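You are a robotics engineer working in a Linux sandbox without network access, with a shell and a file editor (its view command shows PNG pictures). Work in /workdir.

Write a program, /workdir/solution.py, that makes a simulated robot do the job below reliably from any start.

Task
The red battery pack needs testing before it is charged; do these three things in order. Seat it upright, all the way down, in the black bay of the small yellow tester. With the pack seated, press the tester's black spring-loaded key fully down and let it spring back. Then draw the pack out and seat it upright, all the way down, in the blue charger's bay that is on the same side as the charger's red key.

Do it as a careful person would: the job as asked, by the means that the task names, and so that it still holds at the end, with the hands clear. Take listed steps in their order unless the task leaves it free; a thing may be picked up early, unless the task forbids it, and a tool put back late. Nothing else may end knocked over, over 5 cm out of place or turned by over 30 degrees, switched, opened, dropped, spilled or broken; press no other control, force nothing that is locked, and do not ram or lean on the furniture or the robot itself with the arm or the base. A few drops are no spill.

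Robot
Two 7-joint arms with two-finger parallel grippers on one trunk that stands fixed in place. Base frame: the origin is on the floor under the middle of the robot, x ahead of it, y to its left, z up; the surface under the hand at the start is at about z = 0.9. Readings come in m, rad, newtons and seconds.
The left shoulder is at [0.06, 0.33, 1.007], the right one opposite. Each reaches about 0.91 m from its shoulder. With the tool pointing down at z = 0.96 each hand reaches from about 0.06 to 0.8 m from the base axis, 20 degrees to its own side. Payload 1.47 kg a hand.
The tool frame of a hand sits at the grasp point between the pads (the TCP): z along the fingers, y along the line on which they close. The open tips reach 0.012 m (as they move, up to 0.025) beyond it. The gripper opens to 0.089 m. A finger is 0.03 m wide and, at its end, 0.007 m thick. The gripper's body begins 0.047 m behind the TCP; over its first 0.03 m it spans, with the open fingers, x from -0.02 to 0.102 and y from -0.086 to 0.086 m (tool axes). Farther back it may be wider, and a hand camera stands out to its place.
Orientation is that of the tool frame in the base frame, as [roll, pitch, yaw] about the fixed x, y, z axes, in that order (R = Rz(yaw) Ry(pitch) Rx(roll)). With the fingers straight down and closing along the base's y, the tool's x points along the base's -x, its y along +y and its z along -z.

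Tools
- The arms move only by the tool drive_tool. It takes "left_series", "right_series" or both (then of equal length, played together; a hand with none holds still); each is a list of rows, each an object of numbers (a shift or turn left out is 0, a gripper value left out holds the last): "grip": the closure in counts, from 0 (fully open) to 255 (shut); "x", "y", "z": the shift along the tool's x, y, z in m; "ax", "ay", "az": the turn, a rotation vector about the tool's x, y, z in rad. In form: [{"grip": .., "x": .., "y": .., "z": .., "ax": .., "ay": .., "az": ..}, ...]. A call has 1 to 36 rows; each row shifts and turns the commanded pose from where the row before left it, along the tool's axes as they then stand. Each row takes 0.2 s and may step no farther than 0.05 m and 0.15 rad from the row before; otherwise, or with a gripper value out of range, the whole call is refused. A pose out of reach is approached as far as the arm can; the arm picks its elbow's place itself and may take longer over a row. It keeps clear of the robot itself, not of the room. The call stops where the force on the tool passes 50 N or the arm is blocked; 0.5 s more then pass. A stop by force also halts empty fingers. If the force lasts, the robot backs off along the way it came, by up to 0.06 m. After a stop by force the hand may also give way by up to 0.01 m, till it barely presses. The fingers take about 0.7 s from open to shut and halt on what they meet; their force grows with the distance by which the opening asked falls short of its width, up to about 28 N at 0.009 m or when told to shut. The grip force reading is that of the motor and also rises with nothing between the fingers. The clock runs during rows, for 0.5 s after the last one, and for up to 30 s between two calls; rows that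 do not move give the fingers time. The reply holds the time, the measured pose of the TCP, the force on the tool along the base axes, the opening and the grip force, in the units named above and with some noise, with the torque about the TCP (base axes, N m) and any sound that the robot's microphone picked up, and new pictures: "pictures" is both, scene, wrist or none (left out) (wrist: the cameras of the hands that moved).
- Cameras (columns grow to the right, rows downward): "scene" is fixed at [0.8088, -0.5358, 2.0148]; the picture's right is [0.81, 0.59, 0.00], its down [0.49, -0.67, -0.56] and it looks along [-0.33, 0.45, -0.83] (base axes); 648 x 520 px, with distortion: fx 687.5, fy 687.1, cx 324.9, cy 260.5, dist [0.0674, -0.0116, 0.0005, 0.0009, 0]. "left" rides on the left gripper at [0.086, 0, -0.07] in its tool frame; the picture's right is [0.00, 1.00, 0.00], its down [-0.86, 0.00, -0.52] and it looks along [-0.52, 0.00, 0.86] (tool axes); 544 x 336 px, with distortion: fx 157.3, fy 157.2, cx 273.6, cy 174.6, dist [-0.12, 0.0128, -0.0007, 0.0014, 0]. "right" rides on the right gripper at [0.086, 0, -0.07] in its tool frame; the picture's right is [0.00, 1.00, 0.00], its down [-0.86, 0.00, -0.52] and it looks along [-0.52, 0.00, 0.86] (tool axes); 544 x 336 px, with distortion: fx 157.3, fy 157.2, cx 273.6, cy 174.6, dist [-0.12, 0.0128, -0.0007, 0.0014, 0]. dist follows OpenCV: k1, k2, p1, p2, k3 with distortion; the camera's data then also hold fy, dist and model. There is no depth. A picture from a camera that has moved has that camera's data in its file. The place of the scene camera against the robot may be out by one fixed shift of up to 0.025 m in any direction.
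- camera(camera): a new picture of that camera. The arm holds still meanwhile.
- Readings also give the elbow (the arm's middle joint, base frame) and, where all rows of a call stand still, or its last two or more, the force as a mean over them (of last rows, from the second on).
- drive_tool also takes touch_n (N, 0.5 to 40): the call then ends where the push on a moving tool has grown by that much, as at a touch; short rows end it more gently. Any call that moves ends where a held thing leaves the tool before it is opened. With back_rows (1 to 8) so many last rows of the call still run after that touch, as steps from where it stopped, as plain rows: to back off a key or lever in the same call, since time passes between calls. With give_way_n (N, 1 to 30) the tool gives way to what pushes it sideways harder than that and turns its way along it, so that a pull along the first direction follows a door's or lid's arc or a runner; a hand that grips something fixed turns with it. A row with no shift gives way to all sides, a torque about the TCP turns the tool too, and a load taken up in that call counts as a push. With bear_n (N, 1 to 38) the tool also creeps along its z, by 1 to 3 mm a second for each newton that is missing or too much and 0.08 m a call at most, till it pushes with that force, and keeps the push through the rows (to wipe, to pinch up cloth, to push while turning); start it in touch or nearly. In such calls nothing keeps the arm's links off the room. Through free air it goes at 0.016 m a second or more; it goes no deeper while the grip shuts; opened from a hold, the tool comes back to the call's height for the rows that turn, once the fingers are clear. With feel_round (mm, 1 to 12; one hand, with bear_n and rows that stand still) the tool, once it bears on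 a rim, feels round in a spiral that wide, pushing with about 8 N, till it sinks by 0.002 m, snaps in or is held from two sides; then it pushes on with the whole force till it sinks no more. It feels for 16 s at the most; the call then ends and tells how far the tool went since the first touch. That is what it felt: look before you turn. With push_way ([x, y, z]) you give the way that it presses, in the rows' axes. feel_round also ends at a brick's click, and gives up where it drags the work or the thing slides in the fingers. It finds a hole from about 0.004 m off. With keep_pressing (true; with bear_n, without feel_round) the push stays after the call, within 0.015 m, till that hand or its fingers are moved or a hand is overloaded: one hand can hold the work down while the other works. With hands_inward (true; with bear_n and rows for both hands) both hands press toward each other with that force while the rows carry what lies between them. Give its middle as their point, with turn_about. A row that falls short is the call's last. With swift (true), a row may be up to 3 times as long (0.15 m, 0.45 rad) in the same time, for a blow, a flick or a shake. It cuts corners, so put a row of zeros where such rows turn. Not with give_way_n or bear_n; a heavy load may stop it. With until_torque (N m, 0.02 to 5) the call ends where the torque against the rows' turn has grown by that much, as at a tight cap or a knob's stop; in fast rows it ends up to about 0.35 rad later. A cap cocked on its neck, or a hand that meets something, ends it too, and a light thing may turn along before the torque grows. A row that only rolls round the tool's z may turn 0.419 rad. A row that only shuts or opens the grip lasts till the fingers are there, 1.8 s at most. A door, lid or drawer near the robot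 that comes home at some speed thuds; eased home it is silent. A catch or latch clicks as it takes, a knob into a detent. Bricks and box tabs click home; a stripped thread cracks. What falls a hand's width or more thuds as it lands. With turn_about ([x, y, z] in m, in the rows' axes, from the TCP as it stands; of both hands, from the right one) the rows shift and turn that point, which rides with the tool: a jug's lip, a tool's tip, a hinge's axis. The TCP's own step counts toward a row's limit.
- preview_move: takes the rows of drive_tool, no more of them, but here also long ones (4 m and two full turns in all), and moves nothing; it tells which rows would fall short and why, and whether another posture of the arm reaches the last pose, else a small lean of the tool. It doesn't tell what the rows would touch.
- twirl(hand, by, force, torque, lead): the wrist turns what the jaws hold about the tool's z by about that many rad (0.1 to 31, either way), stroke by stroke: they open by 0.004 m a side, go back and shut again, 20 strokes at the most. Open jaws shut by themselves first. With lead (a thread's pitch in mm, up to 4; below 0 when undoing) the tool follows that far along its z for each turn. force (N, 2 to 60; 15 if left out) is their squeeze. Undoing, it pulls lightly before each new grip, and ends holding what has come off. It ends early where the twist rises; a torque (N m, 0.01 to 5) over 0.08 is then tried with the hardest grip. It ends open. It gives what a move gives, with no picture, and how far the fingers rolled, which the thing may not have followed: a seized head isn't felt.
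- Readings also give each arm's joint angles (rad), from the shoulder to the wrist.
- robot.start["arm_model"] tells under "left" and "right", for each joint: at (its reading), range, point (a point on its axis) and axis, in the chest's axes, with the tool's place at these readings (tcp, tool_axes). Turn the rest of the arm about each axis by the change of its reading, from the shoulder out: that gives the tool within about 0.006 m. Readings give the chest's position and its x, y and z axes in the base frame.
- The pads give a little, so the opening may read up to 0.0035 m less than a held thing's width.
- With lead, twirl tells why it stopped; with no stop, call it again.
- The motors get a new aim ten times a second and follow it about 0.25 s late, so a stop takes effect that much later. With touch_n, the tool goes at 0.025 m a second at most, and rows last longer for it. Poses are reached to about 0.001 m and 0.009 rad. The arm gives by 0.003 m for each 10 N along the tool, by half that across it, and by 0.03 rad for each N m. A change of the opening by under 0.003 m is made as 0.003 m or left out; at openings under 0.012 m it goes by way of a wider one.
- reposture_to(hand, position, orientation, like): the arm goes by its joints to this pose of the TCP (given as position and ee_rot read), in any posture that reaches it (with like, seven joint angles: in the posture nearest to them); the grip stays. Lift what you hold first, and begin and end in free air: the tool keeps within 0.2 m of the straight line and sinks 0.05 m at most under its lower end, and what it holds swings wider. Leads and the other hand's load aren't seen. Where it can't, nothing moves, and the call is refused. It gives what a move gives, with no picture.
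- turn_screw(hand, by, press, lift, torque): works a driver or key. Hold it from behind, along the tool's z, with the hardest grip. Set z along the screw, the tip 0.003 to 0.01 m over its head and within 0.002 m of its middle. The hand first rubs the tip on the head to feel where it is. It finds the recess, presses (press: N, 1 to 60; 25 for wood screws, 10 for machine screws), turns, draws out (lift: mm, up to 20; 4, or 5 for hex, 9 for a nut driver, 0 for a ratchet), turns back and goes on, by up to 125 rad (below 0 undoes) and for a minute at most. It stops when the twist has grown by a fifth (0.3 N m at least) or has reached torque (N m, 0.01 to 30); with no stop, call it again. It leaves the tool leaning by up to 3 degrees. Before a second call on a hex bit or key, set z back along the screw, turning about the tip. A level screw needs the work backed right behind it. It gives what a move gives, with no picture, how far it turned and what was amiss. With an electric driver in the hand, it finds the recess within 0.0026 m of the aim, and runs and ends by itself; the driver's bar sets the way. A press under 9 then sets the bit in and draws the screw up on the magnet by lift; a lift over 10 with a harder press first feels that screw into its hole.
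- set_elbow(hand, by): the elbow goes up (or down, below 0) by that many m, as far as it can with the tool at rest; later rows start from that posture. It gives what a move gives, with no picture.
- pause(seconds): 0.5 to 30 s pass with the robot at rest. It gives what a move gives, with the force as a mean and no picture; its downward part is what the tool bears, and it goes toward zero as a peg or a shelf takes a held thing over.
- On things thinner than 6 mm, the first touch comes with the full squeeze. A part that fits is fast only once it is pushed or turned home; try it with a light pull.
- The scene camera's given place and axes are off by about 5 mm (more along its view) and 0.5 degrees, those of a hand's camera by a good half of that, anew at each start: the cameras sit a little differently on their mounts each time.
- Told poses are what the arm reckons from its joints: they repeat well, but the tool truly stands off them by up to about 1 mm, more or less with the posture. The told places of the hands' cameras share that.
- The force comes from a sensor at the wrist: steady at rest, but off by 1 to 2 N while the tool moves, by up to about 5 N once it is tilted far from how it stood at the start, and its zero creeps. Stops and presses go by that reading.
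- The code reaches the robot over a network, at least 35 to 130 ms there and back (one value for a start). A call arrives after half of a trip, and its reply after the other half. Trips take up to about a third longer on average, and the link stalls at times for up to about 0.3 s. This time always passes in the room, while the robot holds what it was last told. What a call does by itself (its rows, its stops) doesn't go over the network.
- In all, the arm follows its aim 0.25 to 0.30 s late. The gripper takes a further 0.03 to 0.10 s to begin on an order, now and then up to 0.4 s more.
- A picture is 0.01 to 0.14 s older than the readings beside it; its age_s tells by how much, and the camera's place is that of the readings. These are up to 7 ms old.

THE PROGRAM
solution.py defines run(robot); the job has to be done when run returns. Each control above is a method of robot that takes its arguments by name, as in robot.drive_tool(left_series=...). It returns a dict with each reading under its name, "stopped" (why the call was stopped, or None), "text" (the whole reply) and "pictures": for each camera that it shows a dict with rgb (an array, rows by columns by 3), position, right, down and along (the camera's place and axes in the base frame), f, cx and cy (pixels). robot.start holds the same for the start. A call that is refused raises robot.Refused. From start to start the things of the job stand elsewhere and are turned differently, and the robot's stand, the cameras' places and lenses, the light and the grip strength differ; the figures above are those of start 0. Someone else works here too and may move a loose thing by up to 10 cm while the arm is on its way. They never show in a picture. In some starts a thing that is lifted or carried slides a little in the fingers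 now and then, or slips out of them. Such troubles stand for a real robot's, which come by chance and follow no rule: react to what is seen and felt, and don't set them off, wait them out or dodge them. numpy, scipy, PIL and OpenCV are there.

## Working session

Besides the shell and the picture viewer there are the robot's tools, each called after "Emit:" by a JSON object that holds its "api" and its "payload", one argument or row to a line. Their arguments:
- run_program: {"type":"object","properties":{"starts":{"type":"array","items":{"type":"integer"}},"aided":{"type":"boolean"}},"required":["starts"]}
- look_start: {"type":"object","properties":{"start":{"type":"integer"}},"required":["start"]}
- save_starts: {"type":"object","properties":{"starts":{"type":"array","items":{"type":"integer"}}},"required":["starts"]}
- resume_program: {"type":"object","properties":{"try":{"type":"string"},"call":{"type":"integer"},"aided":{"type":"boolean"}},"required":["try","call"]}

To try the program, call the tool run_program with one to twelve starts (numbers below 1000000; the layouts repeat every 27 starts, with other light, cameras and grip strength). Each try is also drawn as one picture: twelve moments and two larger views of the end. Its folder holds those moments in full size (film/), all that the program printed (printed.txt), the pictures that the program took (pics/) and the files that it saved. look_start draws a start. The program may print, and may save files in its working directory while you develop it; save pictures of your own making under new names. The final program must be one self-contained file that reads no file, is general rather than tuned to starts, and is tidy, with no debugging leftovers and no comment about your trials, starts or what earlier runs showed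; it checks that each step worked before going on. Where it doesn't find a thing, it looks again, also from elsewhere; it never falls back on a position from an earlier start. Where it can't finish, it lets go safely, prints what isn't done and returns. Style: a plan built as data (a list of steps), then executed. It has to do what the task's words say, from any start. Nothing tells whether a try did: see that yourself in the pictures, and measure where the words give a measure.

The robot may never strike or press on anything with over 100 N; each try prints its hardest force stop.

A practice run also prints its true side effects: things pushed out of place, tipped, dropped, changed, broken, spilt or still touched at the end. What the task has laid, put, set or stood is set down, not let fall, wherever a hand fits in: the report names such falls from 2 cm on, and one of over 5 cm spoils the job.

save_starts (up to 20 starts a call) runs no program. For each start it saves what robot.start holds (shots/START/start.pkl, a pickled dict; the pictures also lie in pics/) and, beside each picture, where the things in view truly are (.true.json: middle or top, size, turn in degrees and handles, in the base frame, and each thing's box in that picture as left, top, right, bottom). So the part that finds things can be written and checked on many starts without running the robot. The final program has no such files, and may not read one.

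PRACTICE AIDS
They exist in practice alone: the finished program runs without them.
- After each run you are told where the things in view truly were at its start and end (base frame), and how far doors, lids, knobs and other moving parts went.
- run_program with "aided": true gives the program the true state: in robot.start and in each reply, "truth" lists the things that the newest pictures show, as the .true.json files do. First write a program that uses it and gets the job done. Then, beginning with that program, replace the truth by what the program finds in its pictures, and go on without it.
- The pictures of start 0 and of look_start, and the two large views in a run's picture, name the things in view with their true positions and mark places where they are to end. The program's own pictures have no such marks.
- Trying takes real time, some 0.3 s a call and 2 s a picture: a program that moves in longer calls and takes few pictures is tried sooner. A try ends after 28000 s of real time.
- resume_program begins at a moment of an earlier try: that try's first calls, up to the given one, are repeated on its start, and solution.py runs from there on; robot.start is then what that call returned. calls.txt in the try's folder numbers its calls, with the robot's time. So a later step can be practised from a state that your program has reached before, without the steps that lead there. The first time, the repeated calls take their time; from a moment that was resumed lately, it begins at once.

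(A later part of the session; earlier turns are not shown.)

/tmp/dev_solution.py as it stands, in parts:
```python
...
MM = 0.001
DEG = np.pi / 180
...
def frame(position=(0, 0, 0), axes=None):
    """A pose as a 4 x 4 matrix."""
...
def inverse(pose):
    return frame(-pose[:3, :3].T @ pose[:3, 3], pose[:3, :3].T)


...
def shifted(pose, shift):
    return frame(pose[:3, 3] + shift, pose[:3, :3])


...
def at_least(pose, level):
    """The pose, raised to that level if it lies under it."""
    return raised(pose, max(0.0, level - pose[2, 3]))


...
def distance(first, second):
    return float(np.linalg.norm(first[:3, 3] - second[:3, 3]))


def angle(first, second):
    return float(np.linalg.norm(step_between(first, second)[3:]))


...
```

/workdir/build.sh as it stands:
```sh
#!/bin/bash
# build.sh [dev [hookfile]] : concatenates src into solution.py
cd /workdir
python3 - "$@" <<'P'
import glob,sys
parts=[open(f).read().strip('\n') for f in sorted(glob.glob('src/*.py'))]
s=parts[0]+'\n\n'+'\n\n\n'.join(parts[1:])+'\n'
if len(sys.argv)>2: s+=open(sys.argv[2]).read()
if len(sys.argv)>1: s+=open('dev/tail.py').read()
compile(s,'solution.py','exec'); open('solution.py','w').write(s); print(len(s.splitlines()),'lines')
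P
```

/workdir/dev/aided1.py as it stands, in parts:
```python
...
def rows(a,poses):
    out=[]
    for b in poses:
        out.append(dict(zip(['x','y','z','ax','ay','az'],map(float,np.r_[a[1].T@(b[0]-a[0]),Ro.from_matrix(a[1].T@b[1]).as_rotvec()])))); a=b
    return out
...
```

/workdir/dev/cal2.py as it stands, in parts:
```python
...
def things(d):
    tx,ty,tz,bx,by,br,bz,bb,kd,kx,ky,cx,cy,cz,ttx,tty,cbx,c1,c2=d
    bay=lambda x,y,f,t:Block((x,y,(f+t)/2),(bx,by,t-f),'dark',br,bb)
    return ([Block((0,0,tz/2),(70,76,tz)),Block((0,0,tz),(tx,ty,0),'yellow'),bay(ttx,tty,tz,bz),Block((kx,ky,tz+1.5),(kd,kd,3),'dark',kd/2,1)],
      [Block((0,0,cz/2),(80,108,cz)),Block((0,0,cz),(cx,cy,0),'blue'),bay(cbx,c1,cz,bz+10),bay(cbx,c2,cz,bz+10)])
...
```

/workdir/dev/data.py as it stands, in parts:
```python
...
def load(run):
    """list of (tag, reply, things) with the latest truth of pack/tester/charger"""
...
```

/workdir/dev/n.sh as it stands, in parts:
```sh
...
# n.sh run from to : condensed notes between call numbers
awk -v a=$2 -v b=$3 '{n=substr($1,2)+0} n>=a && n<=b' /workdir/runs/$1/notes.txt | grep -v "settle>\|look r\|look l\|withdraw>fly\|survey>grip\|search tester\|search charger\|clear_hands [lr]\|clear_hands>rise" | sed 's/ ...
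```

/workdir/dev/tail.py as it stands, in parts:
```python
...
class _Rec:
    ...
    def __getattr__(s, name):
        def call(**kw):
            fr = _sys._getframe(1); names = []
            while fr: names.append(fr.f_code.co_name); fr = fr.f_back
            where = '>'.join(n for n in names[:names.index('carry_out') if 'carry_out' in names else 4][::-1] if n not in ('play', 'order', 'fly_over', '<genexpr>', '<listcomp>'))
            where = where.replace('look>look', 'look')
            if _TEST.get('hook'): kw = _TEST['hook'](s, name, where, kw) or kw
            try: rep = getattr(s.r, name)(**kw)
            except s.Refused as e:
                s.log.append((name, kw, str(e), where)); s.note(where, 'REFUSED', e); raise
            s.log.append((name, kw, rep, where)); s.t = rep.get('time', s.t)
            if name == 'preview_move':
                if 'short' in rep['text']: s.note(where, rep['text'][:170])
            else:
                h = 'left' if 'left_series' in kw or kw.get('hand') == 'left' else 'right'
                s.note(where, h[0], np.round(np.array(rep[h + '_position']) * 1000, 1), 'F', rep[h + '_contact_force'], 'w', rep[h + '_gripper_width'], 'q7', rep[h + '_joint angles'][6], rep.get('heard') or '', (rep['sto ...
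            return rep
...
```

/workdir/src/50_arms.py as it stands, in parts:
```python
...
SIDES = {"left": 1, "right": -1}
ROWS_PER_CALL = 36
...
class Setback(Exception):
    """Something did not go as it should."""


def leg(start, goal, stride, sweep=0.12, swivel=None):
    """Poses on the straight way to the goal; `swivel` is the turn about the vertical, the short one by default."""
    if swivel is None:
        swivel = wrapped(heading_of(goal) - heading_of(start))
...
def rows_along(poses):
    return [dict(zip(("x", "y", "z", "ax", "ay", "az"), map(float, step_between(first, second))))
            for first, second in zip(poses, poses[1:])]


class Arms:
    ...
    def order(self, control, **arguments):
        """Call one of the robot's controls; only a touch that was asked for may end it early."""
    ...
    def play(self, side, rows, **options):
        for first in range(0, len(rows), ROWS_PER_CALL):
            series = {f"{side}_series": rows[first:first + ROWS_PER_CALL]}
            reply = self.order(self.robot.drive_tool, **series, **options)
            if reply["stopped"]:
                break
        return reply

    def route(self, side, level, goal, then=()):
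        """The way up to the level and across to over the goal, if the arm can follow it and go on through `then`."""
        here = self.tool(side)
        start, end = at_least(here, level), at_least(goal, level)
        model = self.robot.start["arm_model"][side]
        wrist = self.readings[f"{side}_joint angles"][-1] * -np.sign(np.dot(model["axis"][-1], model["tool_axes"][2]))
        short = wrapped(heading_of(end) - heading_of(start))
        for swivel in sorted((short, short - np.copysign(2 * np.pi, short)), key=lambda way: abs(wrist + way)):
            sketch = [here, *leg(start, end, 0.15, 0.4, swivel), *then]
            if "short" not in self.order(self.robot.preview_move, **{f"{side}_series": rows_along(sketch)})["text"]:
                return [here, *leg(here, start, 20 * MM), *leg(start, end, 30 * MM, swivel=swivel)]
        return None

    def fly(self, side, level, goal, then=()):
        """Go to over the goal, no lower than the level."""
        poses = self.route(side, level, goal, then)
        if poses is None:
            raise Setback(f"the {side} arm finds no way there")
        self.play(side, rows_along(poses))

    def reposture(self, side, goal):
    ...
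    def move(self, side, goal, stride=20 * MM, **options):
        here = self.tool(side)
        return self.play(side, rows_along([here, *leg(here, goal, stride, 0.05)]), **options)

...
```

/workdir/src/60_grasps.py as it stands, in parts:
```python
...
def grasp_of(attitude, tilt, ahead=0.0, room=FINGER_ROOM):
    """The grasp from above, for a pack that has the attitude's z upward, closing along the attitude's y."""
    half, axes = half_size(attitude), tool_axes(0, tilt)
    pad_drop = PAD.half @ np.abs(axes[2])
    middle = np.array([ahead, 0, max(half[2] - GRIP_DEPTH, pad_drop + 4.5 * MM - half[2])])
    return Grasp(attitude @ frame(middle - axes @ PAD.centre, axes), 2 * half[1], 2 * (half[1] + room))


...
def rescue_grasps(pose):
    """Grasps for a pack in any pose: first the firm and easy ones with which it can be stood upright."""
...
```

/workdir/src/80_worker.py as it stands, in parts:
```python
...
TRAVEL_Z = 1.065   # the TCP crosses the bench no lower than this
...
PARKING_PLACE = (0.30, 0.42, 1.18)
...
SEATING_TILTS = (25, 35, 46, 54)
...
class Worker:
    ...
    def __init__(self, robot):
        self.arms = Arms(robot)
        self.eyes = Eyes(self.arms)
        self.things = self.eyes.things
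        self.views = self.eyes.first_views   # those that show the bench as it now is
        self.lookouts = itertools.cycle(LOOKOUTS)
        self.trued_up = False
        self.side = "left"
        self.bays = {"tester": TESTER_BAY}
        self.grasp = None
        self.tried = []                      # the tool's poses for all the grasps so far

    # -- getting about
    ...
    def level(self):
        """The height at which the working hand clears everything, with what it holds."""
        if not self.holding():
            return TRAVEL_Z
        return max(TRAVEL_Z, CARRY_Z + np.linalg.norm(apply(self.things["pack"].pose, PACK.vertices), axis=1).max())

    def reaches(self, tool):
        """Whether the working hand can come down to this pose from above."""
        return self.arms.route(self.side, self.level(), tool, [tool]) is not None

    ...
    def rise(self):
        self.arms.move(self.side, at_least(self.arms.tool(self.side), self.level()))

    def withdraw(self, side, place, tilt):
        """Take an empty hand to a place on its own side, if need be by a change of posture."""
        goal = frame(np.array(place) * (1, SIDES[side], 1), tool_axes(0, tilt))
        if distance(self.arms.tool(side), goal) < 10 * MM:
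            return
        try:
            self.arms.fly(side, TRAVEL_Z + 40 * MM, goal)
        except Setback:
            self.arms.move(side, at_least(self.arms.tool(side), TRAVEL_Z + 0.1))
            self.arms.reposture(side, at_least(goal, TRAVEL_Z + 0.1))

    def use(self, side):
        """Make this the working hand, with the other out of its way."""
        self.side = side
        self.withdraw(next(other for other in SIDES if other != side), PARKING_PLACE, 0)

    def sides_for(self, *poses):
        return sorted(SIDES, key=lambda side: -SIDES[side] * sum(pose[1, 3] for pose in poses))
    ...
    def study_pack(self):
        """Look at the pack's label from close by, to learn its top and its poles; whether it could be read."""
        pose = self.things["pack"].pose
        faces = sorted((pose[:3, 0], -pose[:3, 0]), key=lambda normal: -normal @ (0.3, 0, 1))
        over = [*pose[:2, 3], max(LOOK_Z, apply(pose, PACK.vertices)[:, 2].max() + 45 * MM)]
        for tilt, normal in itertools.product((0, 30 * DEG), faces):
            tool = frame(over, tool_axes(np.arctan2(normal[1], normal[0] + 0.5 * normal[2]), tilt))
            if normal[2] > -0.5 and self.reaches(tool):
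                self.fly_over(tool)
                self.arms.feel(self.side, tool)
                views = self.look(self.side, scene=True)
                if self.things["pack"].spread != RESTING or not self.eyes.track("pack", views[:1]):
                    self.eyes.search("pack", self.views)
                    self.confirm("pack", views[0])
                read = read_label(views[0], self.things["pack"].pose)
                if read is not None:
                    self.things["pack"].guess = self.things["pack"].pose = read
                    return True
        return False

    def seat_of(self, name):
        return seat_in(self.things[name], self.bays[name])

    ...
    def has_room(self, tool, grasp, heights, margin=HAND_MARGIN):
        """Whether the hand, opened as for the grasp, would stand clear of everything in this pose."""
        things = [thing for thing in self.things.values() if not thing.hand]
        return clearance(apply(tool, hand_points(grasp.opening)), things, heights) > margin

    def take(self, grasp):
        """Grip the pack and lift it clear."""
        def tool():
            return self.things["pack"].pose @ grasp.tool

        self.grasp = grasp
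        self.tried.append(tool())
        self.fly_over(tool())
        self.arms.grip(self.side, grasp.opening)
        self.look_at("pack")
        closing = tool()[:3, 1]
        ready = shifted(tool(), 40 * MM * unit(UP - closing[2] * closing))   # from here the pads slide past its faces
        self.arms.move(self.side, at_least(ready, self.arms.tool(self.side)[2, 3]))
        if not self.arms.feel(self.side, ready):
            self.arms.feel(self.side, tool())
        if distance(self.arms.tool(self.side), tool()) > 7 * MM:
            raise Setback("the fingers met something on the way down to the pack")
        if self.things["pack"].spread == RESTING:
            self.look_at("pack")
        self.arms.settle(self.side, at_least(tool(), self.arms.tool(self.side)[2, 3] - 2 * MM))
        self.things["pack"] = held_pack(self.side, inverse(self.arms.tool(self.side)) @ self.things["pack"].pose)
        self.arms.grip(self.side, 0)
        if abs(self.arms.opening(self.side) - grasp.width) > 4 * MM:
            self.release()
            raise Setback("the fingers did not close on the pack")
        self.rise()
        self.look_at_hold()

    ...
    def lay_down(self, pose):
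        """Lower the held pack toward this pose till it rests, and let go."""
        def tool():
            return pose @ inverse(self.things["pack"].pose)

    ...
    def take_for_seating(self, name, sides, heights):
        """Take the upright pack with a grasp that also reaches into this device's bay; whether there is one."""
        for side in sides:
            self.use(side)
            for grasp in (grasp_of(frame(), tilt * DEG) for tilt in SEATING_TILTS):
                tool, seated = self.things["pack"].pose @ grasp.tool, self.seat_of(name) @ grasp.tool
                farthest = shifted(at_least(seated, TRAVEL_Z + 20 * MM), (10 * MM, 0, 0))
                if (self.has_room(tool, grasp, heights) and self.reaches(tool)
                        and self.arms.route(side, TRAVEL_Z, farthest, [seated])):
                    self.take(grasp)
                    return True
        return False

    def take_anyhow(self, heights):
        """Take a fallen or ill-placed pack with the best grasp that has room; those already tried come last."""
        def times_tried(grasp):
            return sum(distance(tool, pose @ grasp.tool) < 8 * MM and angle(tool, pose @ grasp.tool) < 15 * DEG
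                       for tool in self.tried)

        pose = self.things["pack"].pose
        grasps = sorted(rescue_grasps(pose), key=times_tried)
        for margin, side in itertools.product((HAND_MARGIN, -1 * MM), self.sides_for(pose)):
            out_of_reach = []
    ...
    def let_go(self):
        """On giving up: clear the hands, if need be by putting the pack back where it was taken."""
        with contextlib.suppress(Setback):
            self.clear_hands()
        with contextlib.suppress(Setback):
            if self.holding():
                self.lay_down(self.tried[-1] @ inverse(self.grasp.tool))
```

```bash
cd /workdir && python3 - <<'P'
import pickle, numpy as np,glob,re,collections
log=pickle.load(open('runs/014_start103/log2.pkl','rb'))
for i in (94,106,114):
    n,kw,r,w=log[i]
    t=r['text']; print(i+1,t[t.find('right hand out'):][:600].replace('\n',' | '))
    print(kw['right_series'][:3])
print(log[93][1])
del log
# all replies with 'out of reach' in any run
c=collections.Counter()
for f in sorted(glob.glob('runs/01[1-4]*/log2.pkl')+glob.glob('runs/009*/log2.pkl')):
    try: log=pickle.load(open(f,'rb'))
    except Exception as e: continue
    for i,(n,kw,r,w) in enumerate(log):
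        if isinstance(r,dict) and n!='preview_move' and 'out of reach' in r.get('text','') and '103' not in f:
            t=r['text']; print(f.split('/')[1],i+1,w,t[t.find('out of reach'):][:260].replace('\n',' | '))
P
```

```text
95 right hand out of reach, approached as far as the arm can: row 1 (row 1: the arm is stretched; short by 0.014 m and 0.0 rad) | right joints allow a turn about the tool's z of: [2.443, -3.665] | chest position: [0.0001, 0.0001, 1.0071] | chest axes: [[1.0, 0.0, 0.0], [0.0, 1.0, 0.0], [0.0, 0.0, 1.0]]
[{'x': 0.007046490262210492, 'y': -2.7070741683614397e-05, 'z': -0.016997242192765105, 'ax': 0.0, 'ay': 0.0, 'az': 0.0}, {'x': -0.015390440697268026, 'y': 0.022928367710021748, 'z': -0.010283054283512949, 'ax': -0.00011567445414121708, 'ay': -0.018714125114057435, 'az': 0.0001014827059704012}, {'x': -0.015577821245934098, 'y': 0.02293111173480623, 'z': -0.009990621398858535, 'ax': -0.00011350962614217867, 'ay': -0.018714133739273688, 'az': 0.00010233306843233422}]
107 right hand out of reach, approached as far as the arm can: row 1 (row 1: the arm is stretched; short by 0.009 m and 0.0 rad) | right joints allow a turn about the tool's z of: [2.618, -3.665] | chest position: [0.0001, 0.0001, 1.0071] | chest axes: [[1.0, 0.0, 0.0], [0.0, 1.0, 0.0], [0.0, 0.0, 1.0]] | stops so far: 1, the hardest at 56 N
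[{'x': 0.00454426063728075, 'y': -0.0010112850594228423, 'z': -0.014101400561258082, 'ax': 0.0, 'ay': 0.0, 'az': 0.0}, {'x': 0.00454426063728075, 'y': -0.0010112850594228423, 'z': -0.014101400561258082, 'ax': 0.0, 'ay': 0.0, 'az': 0.0}, {'x': -0.019599508700191115, 'y': 0.01794438572962756, 'z': -0.009182574774945773, 'ax': -0.0058914688723747475, 'ay': 0.02110530251945527, 'az': -0.003816342152936416}]
115 right hand out of reach, approached as far as the arm can: row 1 (row 1: the arm is stretched; short by 0.01 m and 0.0 rad) | right joints allow a turn about the tool's z of: [2.618, -3.665] | chest position: [0.0001, 0.0001, 1.0071] | chest axes: [[1.0, 0.0, 0.0], [0.0, 1.0, 0.0], [0.0, 0.0, 1.0]] | stops so far: 1, the hardest at 56 N
[{'x': 0.0037006825832611723, 'y': -0.000779134442610796, 'z': -0.011177562253831819, 'ax': 0.0, 'ay': 0.0, 'az': 0.0}, {'x': 0.0037006825832610613, 'y': -0.0007791344426107821, 'z': -0.011177562253831819, 'ax': 0.0, 'ay': 0.0, 'az': 0.0}, {'x': -0.012913191839904137, 'y': 0.020839342685680495, 'z': -0.012514483343021965, 'ax': -0.00810627937584731, 'ay': 0.029016945545472583, 'az': -0.005370972749442071}]
{'right_series': [{'x': -0.05759336066631582, 'y': 0.09627207364040771, 'z': -0.060186070183519735, 'ax': -0.00047129744701613285, 'ay': -0.0785993817380886, 'az': 0.0004319788350047632}, {'x': -0.0677880569121202, 'y': 0.09634688903774799, 'z': -0.03793635081062796, 'ax': -0.0004322805578439354, 'ay': -0.07859953525041759, 'az': 0.0004446667796435277}, {'x': -0.0705130368878858, 'y': 0.09639287643513797, 'z': -0.032456669598218135, 'ax': -0.0003923878752454532, 'ay': -0.07859968971658952, 'az': 0.00045425193280690905}, {'x': -0.07279855802714219, 'y': 0.09643707159575257, 'z': -0.02678379306977474, 'ax': -0.0003518657317296112, 'ay':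 -0.0785998441827944, 'az': 0.000460675107328907}, {'x': -0.07463111307131287, 'y': 0.09647945045573608, 'z': -0.02095287573332305, 'ax': -0.0003109643466506651, 'ay': -0.07859999769522227, 'az': 0.00046389664088068835}]}
011_start18 617 clear_hands>withdraw>move out of reach, approached as far as the arm can: row 3 (row 3: joint 1 at its end (1 is at the shoulder); short by 0.014 m and 0.0 rad) | right_position: [0.3017, -0.4206, 1.1815] | right_ee_rot: [3.136, 0.002, 0.002] | right_contact_force: [0.8, -0.1, 0.2] | right_wri
011_start19 76 seat>fetch>take_anyhow>take>rise>move out of reach, approached as far as the arm can: row 7 (row 7: the arm is stretched; short by 0.013 m and 0.0 rad) | right_position: [0.2996, -0.4199, 1.1798] | right_ee_rot: [-3.14, 0.0, -0.002] | right_contact_force: [0.0, 0.3, 0.6] | right_wrist_torque: [-0.05, 0.01
011_start19 78 seat>fetch>set_down>rise>move out of reach, approached as far as the arm can: row 1 (row 1: the arm is stretched; short by 0.01 m and 0.0 rad) | right_position: [0.2996, -0.4199, 1.1798] | right_ee_rot: [-3.14, 0.0, -0.002] | right_contact_force: [0.0, 0.0, 0.3] | right_wrist_torque: [-0.01, 0.01,
011_start19 203 clear_hands>set_down>rise>move out of reach, approached as far as the arm can: row 1 (row 1: the arm is stretched; short by 0.008 m and 0.0 rad) | right_position: [0.2997, -0.4199, 1.1798] | right_ee_rot: [-3.14, 0.0, -0.002] | right_contact_force: [0.2, 0.0, 0.4] | right_wrist_torque: [0.0, 0.03, 
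013_start19 109 seat>fetch>study_pack>fly out of reach, approached as far as the arm can: row 29 (row 29: joint 7 at its end (1 is at the shoulder); short by 0.008 m and 0.052 rad) | right_position: [0.2992, -0.4202, 1.1789] | right_ee_rot: [-3.134, 0.002, -0.002] | right_contact_force: [-0.2, -0.2, 0.5] | ri
013_start19 132 seat>fetch>take_anyhow>take>fly out of reach, approached as far as the arm can: row 3 (row 3: joint 7 at its end (1 is at the shoulder); short by 0.008 m and 0.0 rad) | right_position: [0.2992, -0.4201, 1.1789] | right_ee_rot: [-3.134, 0.002, -0.002] | right_contact_force: [-0.2, 0.2, 0.5] | right_w
```

```bash
cd /workdir && python3 - <<'P'
def sub(f,a,b):
    s=open(f).read(); assert s.count(a)==1,(f,a,s.count(a)); open(f,'w').write(s.replace(a,b))
f='src/50_arms.py'
sub(f,'''    """Something did not go as it should."""
''','''    """Something did not go as it should."""


class OutOfReach(Setback):
    """An arm fell short of where it was sent."""
''')
sub(f,'''        for first in range(0, len(rows), ROWS_PER_CALL):
            series = {f"{side}_series": rows[first:first + ROWS_PER_CALL]}
            reply = self.order(self.robot.drive_tool, **series, **options)
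            if reply["stopped"]:
                break
        return reply

    def route(self, side, level, goal, then=()):
        """The way up to the level and across to over the goal, if the arm can follow it and go on through `then`."""
        here = self.tool(side)
        start, end = at_least(here, level), at_least(goal, level)
''','''        return self.order(self.robot.drive_tool, **{f"{side}_series": rows}, **options)

    def follow(self, side, poses, **options):
        """Go through the poses, to the last one or to a touch that was asked for."""
        for first in range(0, len(poses), ROWS_PER_CALL):
            part = poses[first:first + ROWS_PER_CALL]
            reply = self.play(side, rows_along([self.tool(side), *part]), **options)
            if reply["stopped"]:
                break
            if "out of reach" in reply["text"] or distance(self.tool(side), part[-1]) > 20 * MM:
                raise OutOfReach(f"the {side} arm falls short of its aim")
        return reply

    def route(self, side, level, goal, then=()):
        """The way across at about the level to over the goal, if the arm can follow it and go on through `then`."""
        here = self.tool(side)
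        start, end = at_least(here, level - 30 * MM), at_least(goal, level)
''')
sub(f,'''                return [here, *leg(here, start, 20 * MM), *leg(start, end, 30 * MM, swivel=swivel)]
        return None

    def fly(self, side, level, goal, then=()):
        """Go to over the goal, no lower than the level."""
        poses = self.route(side, level, goal, then)
        if poses is None:
            raise Setback(f"the {side} arm finds no way there")
        self.play(side, rows_along(poses))
''','''                return leg(start, end, 30 * MM, swivel=swivel)
        return None

    def lift(self, side, level):
        """Go straight up to the level, or as near to it as the arm can."""
        if self.tool(side)[2, 3] < level - 3 * MM:
            with contextlib.suppress(OutOfReach):
                self.move(side, at_least(self.tool(side), level))

    def fly(self, side, level, goal, then=()):
        """Go up to the level and across to over the goal."""
        self.lift(side, level)
        poses = self.route(side, level, goal, then)
        if poses is None:
            raise OutOfReach(f"the {side} arm finds no way there")
        self.follow(side, poses)
''')
sub(f,'''        here = self.tool(side)
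        return self.play(side, rows_along([here, *leg(here, goal, stride, 0.05)]), **options)
''','''        return self.follow(side, leg(self.tool(side), goal, stride, 0.05), **options)
''')
f='src/80_worker.py'
sub(f,'''        self.arms.move(self.side, at_least(self.arms.tool(self.side), self.level()))
''','''        self.arms.lift(self.side, self.level())
''')
sub(f,'''        except Setback:
            self.arms.move(side, at_least(self.arms.tool(side), TRAVEL_Z + 0.1))
''','''        except OutOfReach:
            self.arms.lift(side, TRAVEL_Z + 0.1)
''')
sub(f,'''        self.side = side
        self.withdraw(next(other for other in SIDES if other != side), PARKING_PLACE, 0)
''','''        self.withdraw(next(other for other in SIDES if other != side), PARKING_PLACE, 0)
        self.side = side
''')
P
sed -i "s/if n not in ('play', 'order',/if n not in ('play', 'follow', 'order',/" dev/tail.py
sed -i "s/(rep\['stopped'\] or '')\[:70\])/(rep['stopped'] or '')[:70], 'SHORT' if 'out of reach' in rep['text'] else '')/" dev/tail.py
awk 'length>120' src/*.py; ./build.sh dev; grep -h "reposture" runs/*/notes.txt | cut -c1-160 | head -20; grep -c "" runs/014_start103/notes.txt; sed -n 1,140p runs/014_start103/notes.txt | grep -v "settle>\|look r\|look l" | sed 's/seat>//; s/fetch>//; s/ hand would fall short//; s/; another posture.*//; s/the force on the tool changed.*/touch/; s/stopped in row/row/;  s/  */ /g' | cut -c1-170 | awk '{n=substr($1,2)+0} n>=10 && n<=95'
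```

```text
1300 lines
[144 228.3] clear_hands>withdraw>reposture r [ 480.2 -149.7 1164.9] F [-0.2, 0.8, 1.4] w 0.0488 q7 0.197  
[173 277.6] clear_hands>withdraw>reposture r [ 479.7 -150.2 1165.2] F [-0.1, 0.8, 0.9] w 0.0488 q7 0.195  
[227 377.6] clear_hands>withdraw>reposture r [ 480.4 -150.1 1164.2] F [0.0, 1.1, 1.0] w 0.0488 q7 0.333  
[256 429.0] clear_hands>withdraw>reposture r [ 479.8 -150.4 1164.7] F [0.3, 0.7, 0.8] w 0.0488 q7 0.559  
[285 481.9] clear_hands>withdraw>reposture r [ 479.5 -150.  1165.3] F [0.3, 0.9, 0.6] w 0.0488 q7 0.553  
[618 908.5] clear_hands>withdraw>reposture l [ 479.9  150.3 1164.3] F [0.0, 0.9, 0.8] w 0.0492 q7 0.606  
288
[11 26.5] use>withdraw>fly l [ 299.4 419.8 1180.4] F [0.0, -0.5, -0.2] w 0.0888 q7 -0.136 
[14 29.0] study_pack>fly r [ 448. -141.7 1064.7] F [-0.1, 0.0, 0.0] w 0.0888 q7 0.077 
[15 31.8] study_pack>feel>move r [ 448.2 -142.1 1010.6] F [0.2, 0.1, 0.1] w 0.0888 q7 0.077 
[16 32.8] track pack True [0.97] [ 448.2 -142.4 932.2] -158.2 lean 0.0 
[20 41.8] take_for_seating>take>fly r [ 450.2 -141. 1064.8] F [0.0, 0.2, 0.2] w 0.0888 q7 -3.06 
[21 43.0] take_for_seating>take>grip r [ 450.3 -141.6 1064.3] F [0.2, 0.0, 0.2] w 0.0489 q7 -3.06 
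[22 44.0] track pack True [0.69] [ 448.1 -142.5 932.2] -158.9 lean 0.0 
[23 44.9] take_for_seating>take>move r [ 450.3 -142. 1064.4] F [0.2, 0.1, 0.0] w 0.0489 q7 -3.051 
[24 48.3] take_for_seating>take>feel>move r [ 449. -141.5 996.7] F [0.3, 0.0, 0.3] w 0.0489 q7 -3.058 
[25 50.5] take_for_seating>take>feel>move r [ 449.9 -142. 956.2] F [0.0, 0.1, 0.1] w 0.0489 q7 -3.049 
[26 51.5] track pack True [0.67] [ 448.1 -142.4 932.6] -158.6 lean 0.0 
[31 56.0] take_for_seating>take>grip r [ 449.9 -141.8 957.2] F [0.3, 0.2, 0.2] w 0.034 q7 -3.058 
[32 57.3] take_for_seating>take>rise>move r [ 449.9 -141.7 1025.8] F [0.2, -0.1, 0.0] w 0.0 q7 -3.054 row 4 (right hand): the held thing left the tool; the comma
[33 58.1] clear_hands r [ 449.8 -141.7 1025.7] F [0.1, -0.1, 0.3] w 0.0 q7 -3.054 
[34 59.1] clear_hands>rise>move r [ 449.7 -141.6 1064.8] F [0.2, -0.2, -0.1] w 0.0 q7 -3.049 
[36 66.6] clear_hands>withdraw>fly r [ 480.3 -150.2 1121.2] F [0.1, 0.1, 0.3] w 0.0 q7 0.269 
[38 68.4] survey>look_round>withdraw>fly r [ 580.7 -119.6 1149.1] F [0.1, 0.1, 0.1] w 0.0 q7 0.478 
[39 69.8] survey>look_round>grip r [ 580.7 -119.8 1149.4] F [-0.1, 0.1, 0.2] w 0.0883 q7 0.478 
[41 73.9] survey>look_round>withdraw>fly l [ 580.2 119. 1150. ] F [-0.4, -0.4, -0.5] w 0.0888 q7 0.548 
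[42 74.7] survey>look_round>grip l [ 580. 119.5 1150.4] F [-0.7, -0.4, -0.6] w 0.0888 q7 0.546 
[46 79.6] survey>look_round>withdraw>fly r [ 379.4 -219.5 1139.6] F [0.1, 0.0, -0.1] w 0.0883 q7 0.091 
[47 80.4] survey>look_round>grip r [ 379.5 -219.2 1140. ] F [0.0, 0.2, 0.2] w 0.0883 q7 0.091 
[49 83.0] survey>look_round>withdraw>fly l [ 379.7 221.3 1139.6] F [0.0, -0.3, -0.6] w 0.0888 q7 0.384 
[50 83.8] survey>look_round>grip l [ 380.1 221.2 1139.4] F [0.0, -0.2, -0.7] w 0.0888 q7 0.384 
[52 85.9] search tester True [0.86 0.24 0.22] [665.3 50.5 899.7] 0.2 lean 0.0 
[52 85.9] search charger True [0.72 0.46 0.3 ] [820.8 55.6 899.5] -0.0 lean 0.0 
[52 85.9] search pack True [0.83 0.81 0.8 ] [ 439.3 -146. 932.3] 21.6 lean 0.0 
[54 94.3] use>withdraw>fly l [ 299.8 421. 1180.3] F [0.1, 0.0, -0.3] w 0.0888 q7 -0.08 
[57 96.8] study_pack>fly r [ 439.5 -146.1 1066.1] F [0.4, 0.2, 0.6] w 0.0883 q7 -0.031 
[58 99.8] study_pack>feel>move r [ 439.5 -146.5 1008.4] F [0.1, 0.1, 0.3] w 0.0883 q7 -0.028 
[59 100.8] track pack True [0.94] [ 439.3 -146.1 932.4] 22.2 lean 0.0 
[63 109.8] take_for_seating>take>fly r [ 442.2 -144.7 1065. ] F [0.4, -0.2, -0.1] w 0.0883 q7 3.053 
[64 111.0] take_for_seating>take>grip r [ 441.7 -145.1 1064.7] F [0.2, 0.0, 0.0] w 0.0483 q7 3.054 
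[65 112.0] track pack True [0.67] [ 439.2 -146.3 932.4] -158.2 lean 0.0 
[66 112.8] take_for_seating>take>move r [ 441.7 -145.1 1064.7] F [0.3, 0.1, 0.2] w 0.0483 q7 3.054 
[67 116.2] take_for_seating>take>feel>move r [ 440.6 -145.5 996.9] F [0.3, 0.0, 0.2] w 0.0483 q7 3.068 
[68 118.4] take_for_seating>take>feel>move r [ 441.7 -145.9 956.8] F [0.3, -0.2, 0.5] w 0.0483 q7 3.039 
[69 119.6] track pack True [0.62] [ 439.2 -146.4 932.8] -157.7 lean 0.0 
[71 122.0] take_for_seating>take>grip r [ 440.9 -145.6 957.1] F [0.4, -0.2, 0.2] w 0.034 q7 3.028 
[72 123.8] take_for_seating>take>rise>move r [ 440.5 -145.2 1065.3] F [0.3, 0.0, -0.9] w 0.034 q7 3.051 
[73 124.8] track_held pack True [0.59 0.57 0.57] [ 439.1 -146.1 1040.5] -157.7 lean 0.2 slid [-0.1 -0.5 -0.2]
[75 130.6] insert>fly r [ 617.6 62.7 1064.7] F [-0.1, 0.0, -0.4] w 0.034 q7 0.703 
[76 131.6] track_held pack True [0.69 0.69 0.69] [ 619.2 62.2 1032.2] 0.2 lean 2.4 slid [-0.2 -8.2 -2.7]
[76 131.6] track tester True [0.88] [664.8 51. 899.9] -0.1 lean 0.0 
[78 133.6] insert>fly r [ 679.2 63. 1071.4] F [0.3, 0.1, -0.7] w 0.034 q7 0.586 
[79 134.6] track_held pack True [0.94 0.93 0.93] [ 678.9 63.2 1038.9] 0.1 lean 0.3 slid [-0.3 -8.7 -2.7]
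[79 134.6] track tester True [0.81] [665.9 50.2 899.9] 1.5 lean 0.0 
[80 137.1] insert>feel>move r [ 679.5 62.2 1035.4] F [0.1, 0.0, -0.6] w 0.034 q7 0.585 
[81 138.1] track_held pack True [0.95 0.94 0.94] [ 679.1 62.2 1001.2] 1.2 lean 0.2 slid [-0.6 -9.6 -2.9]
[81 138.1] track tester True [0.77] [664.7 50.8 900. ] 0.1 lean 0.0 
[82 139.8] insert>feel>move r [ 678.8 62.7 1029.3] F [0.1, -0.1, -0.4] w 0.034 q7 0.595 
[86 146.2] insert>feel>move r [ 680.1 62.9 1001.8] F [0.4, 0.0, 0.6] w 0.034 q7 0.618 row 17 (right hand): touch
[87 147.2] release>grip r [ 680. 62.9 1001.7] F [0.0, 0.0, 0.4] w 0.0491 q7 0.618 
[88 148.7] release>rise>move r [ 680.1 62.6 1064.3] F [0.2, 0.2, 0.0] w 0.0491 q7 0.588 
[89 149.7] track tester True [0.76] [664.9 51.1 900.1] 0.0 lean 0.0 
[89 149.7] track pack True [1.] [679.3 63. 969.1] 1.2 lean 0.1 
[91 150.8] press_key>use>withdraw>fly r [ 680. 62.6 1086.6] F [0.2, 0.0, 0.3] w 0.0491 q7 0.576 
[92 150.8] press_key>reaches>route left: row 4, 5 (row 4: the arm would meet the other arm; short by 0.089 m and 0.105 rad
[93 150.8] press_key>reaches>route left: row 11, 12, 13, 14, 15, 16, 17, 18 (row 11: joint 7 at its end (1 is at the shoulder); short by 0.03 m and 0.349 rad
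[95 151.8] press_key>use>withdraw>fly r [ 678.5 61.5 1090.9] F [0.3, 0.0, 0.4] w 0.0491 q7 0.574 
```

```bash
cd /workdir && python3 - <<'P'
def sub(f,a,b):
    s=open(f).read(); assert s.count(a)==1,(f,a,s.count(a)); open(f,'w').write(s.replace(a,b))
f='src/50_arms.py'
sub(f,'''            sketch = [here, *leg(start, end, 0.15, 0.4, swivel), *then]
            if "short" not in self.order(self.robot.preview_move, **{f"{side}_series": rows_along(sketch)})["text"]:
                return leg(start, end, 30 * MM, swivel=swivel)
''','''            poses = leg(start, end, 30 * MM, swivel=swivel)
            skip = int(np.ceil(len(poses) / (ROWS_PER_CALL - len(then))))
            sketch = [here, *poses[(len(poses) - 1) % skip::skip], *then]
            if "short" not in self.order(self.robot.preview_move, **{f"{side}_series": rows_along(sketch)})["text"]:
                return poses
''')
f='src/80_worker.py'
sub(f,'''        """Whether the working hand can come down to this pose from above."""
''','''        """Whether the working hand, once it is up, can come down to this pose from above."""
        self.rise()
''')
sub(f,'''        self.tried = []                      # the tool's poses for all the grasps so far
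''','''        self.tried = []                      # the side and the tool's pose for each grasp so far
''')
sub(f,'self.tried.append(tool())','self.tried.append((self.side, tool()))')
sub(f,'self.lay_down(self.tried[-1] @ inverse(self.grasp.tool))','self.lay_down(self.tried[-1][1] @ inverse(self.grasp.tool))')
sub(f,'''    def take(self, grasp):''','''    def times_tried(self, side, grasp):
        tool = self.things["pack"].pose @ grasp.tool
        return sum(hand == side and distance(pose, tool) < 8 * MM and angle(pose, tool) < 15 * DEG
                   for hand, pose in self.tried)

    def take(self, grasp):''')
sub(f,'''        for side in sides:
            self.use(side)
            for grasp in (grasp_of(frame(), tilt * DEG) for tilt in SEATING_TILTS):
                tool, seated = self.things["pack"].pose @ grasp.tool, self.seat_of(name) @ grasp.tool
                farthest = shifted(at_least(seated, TRAVEL_Z + 20 * MM), (10 * MM, 0, 0))
                if (self.has_room(tool, grasp, heights) and self.reaches(tool)
                        and self.arms.route(side, TRAVEL_Z, farthest, [seated])):
                    self.take(grasp)
                    return True
        return False
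''','''        ways = [(side, grasp_of(frame(), tilt * DEG)) for side in sides for tilt in SEATING_TILTS]
        for side, grasp in sorted(ways, key=lambda way: self.times_tried(*way) // 2):
            tool, seated = self.things["pack"].pose @ grasp.tool, self.seat_of(name) @ grasp.tool
            farthest = shifted(at_least(seated, TRAVEL_Z + 20 * MM), (10 * MM, 0, 0))
            if self.has_room(tool, grasp, heights):
                self.use(side)
                if self.reaches(tool) and self.arms.route(side, TRAVEL_Z, farthest, [seated]):
                    self.take(grasp)
                    return True
        return False
''')
sub(f,'''        def times_tried(grasp):
            return sum(distance(tool, pose @ grasp.tool) < 8 * MM and angle(tool, pose @ grasp.tool) < 15 * DEG
                       for tool in self.tried)

        pose = self.things["pack"].pose
        grasps = sorted(rescue_grasps(pose), key=times_tried)
''','''        pose = self.things["pack"].pose
        grasps = sorted(rescue_grasps(pose), key=lambda grasp: sum(self.times_tried(side, grasp) for side in SIDES))
''')
P
awk 'length>120' src/*.py; ./build.sh dev
```

```text
1304 lines
```

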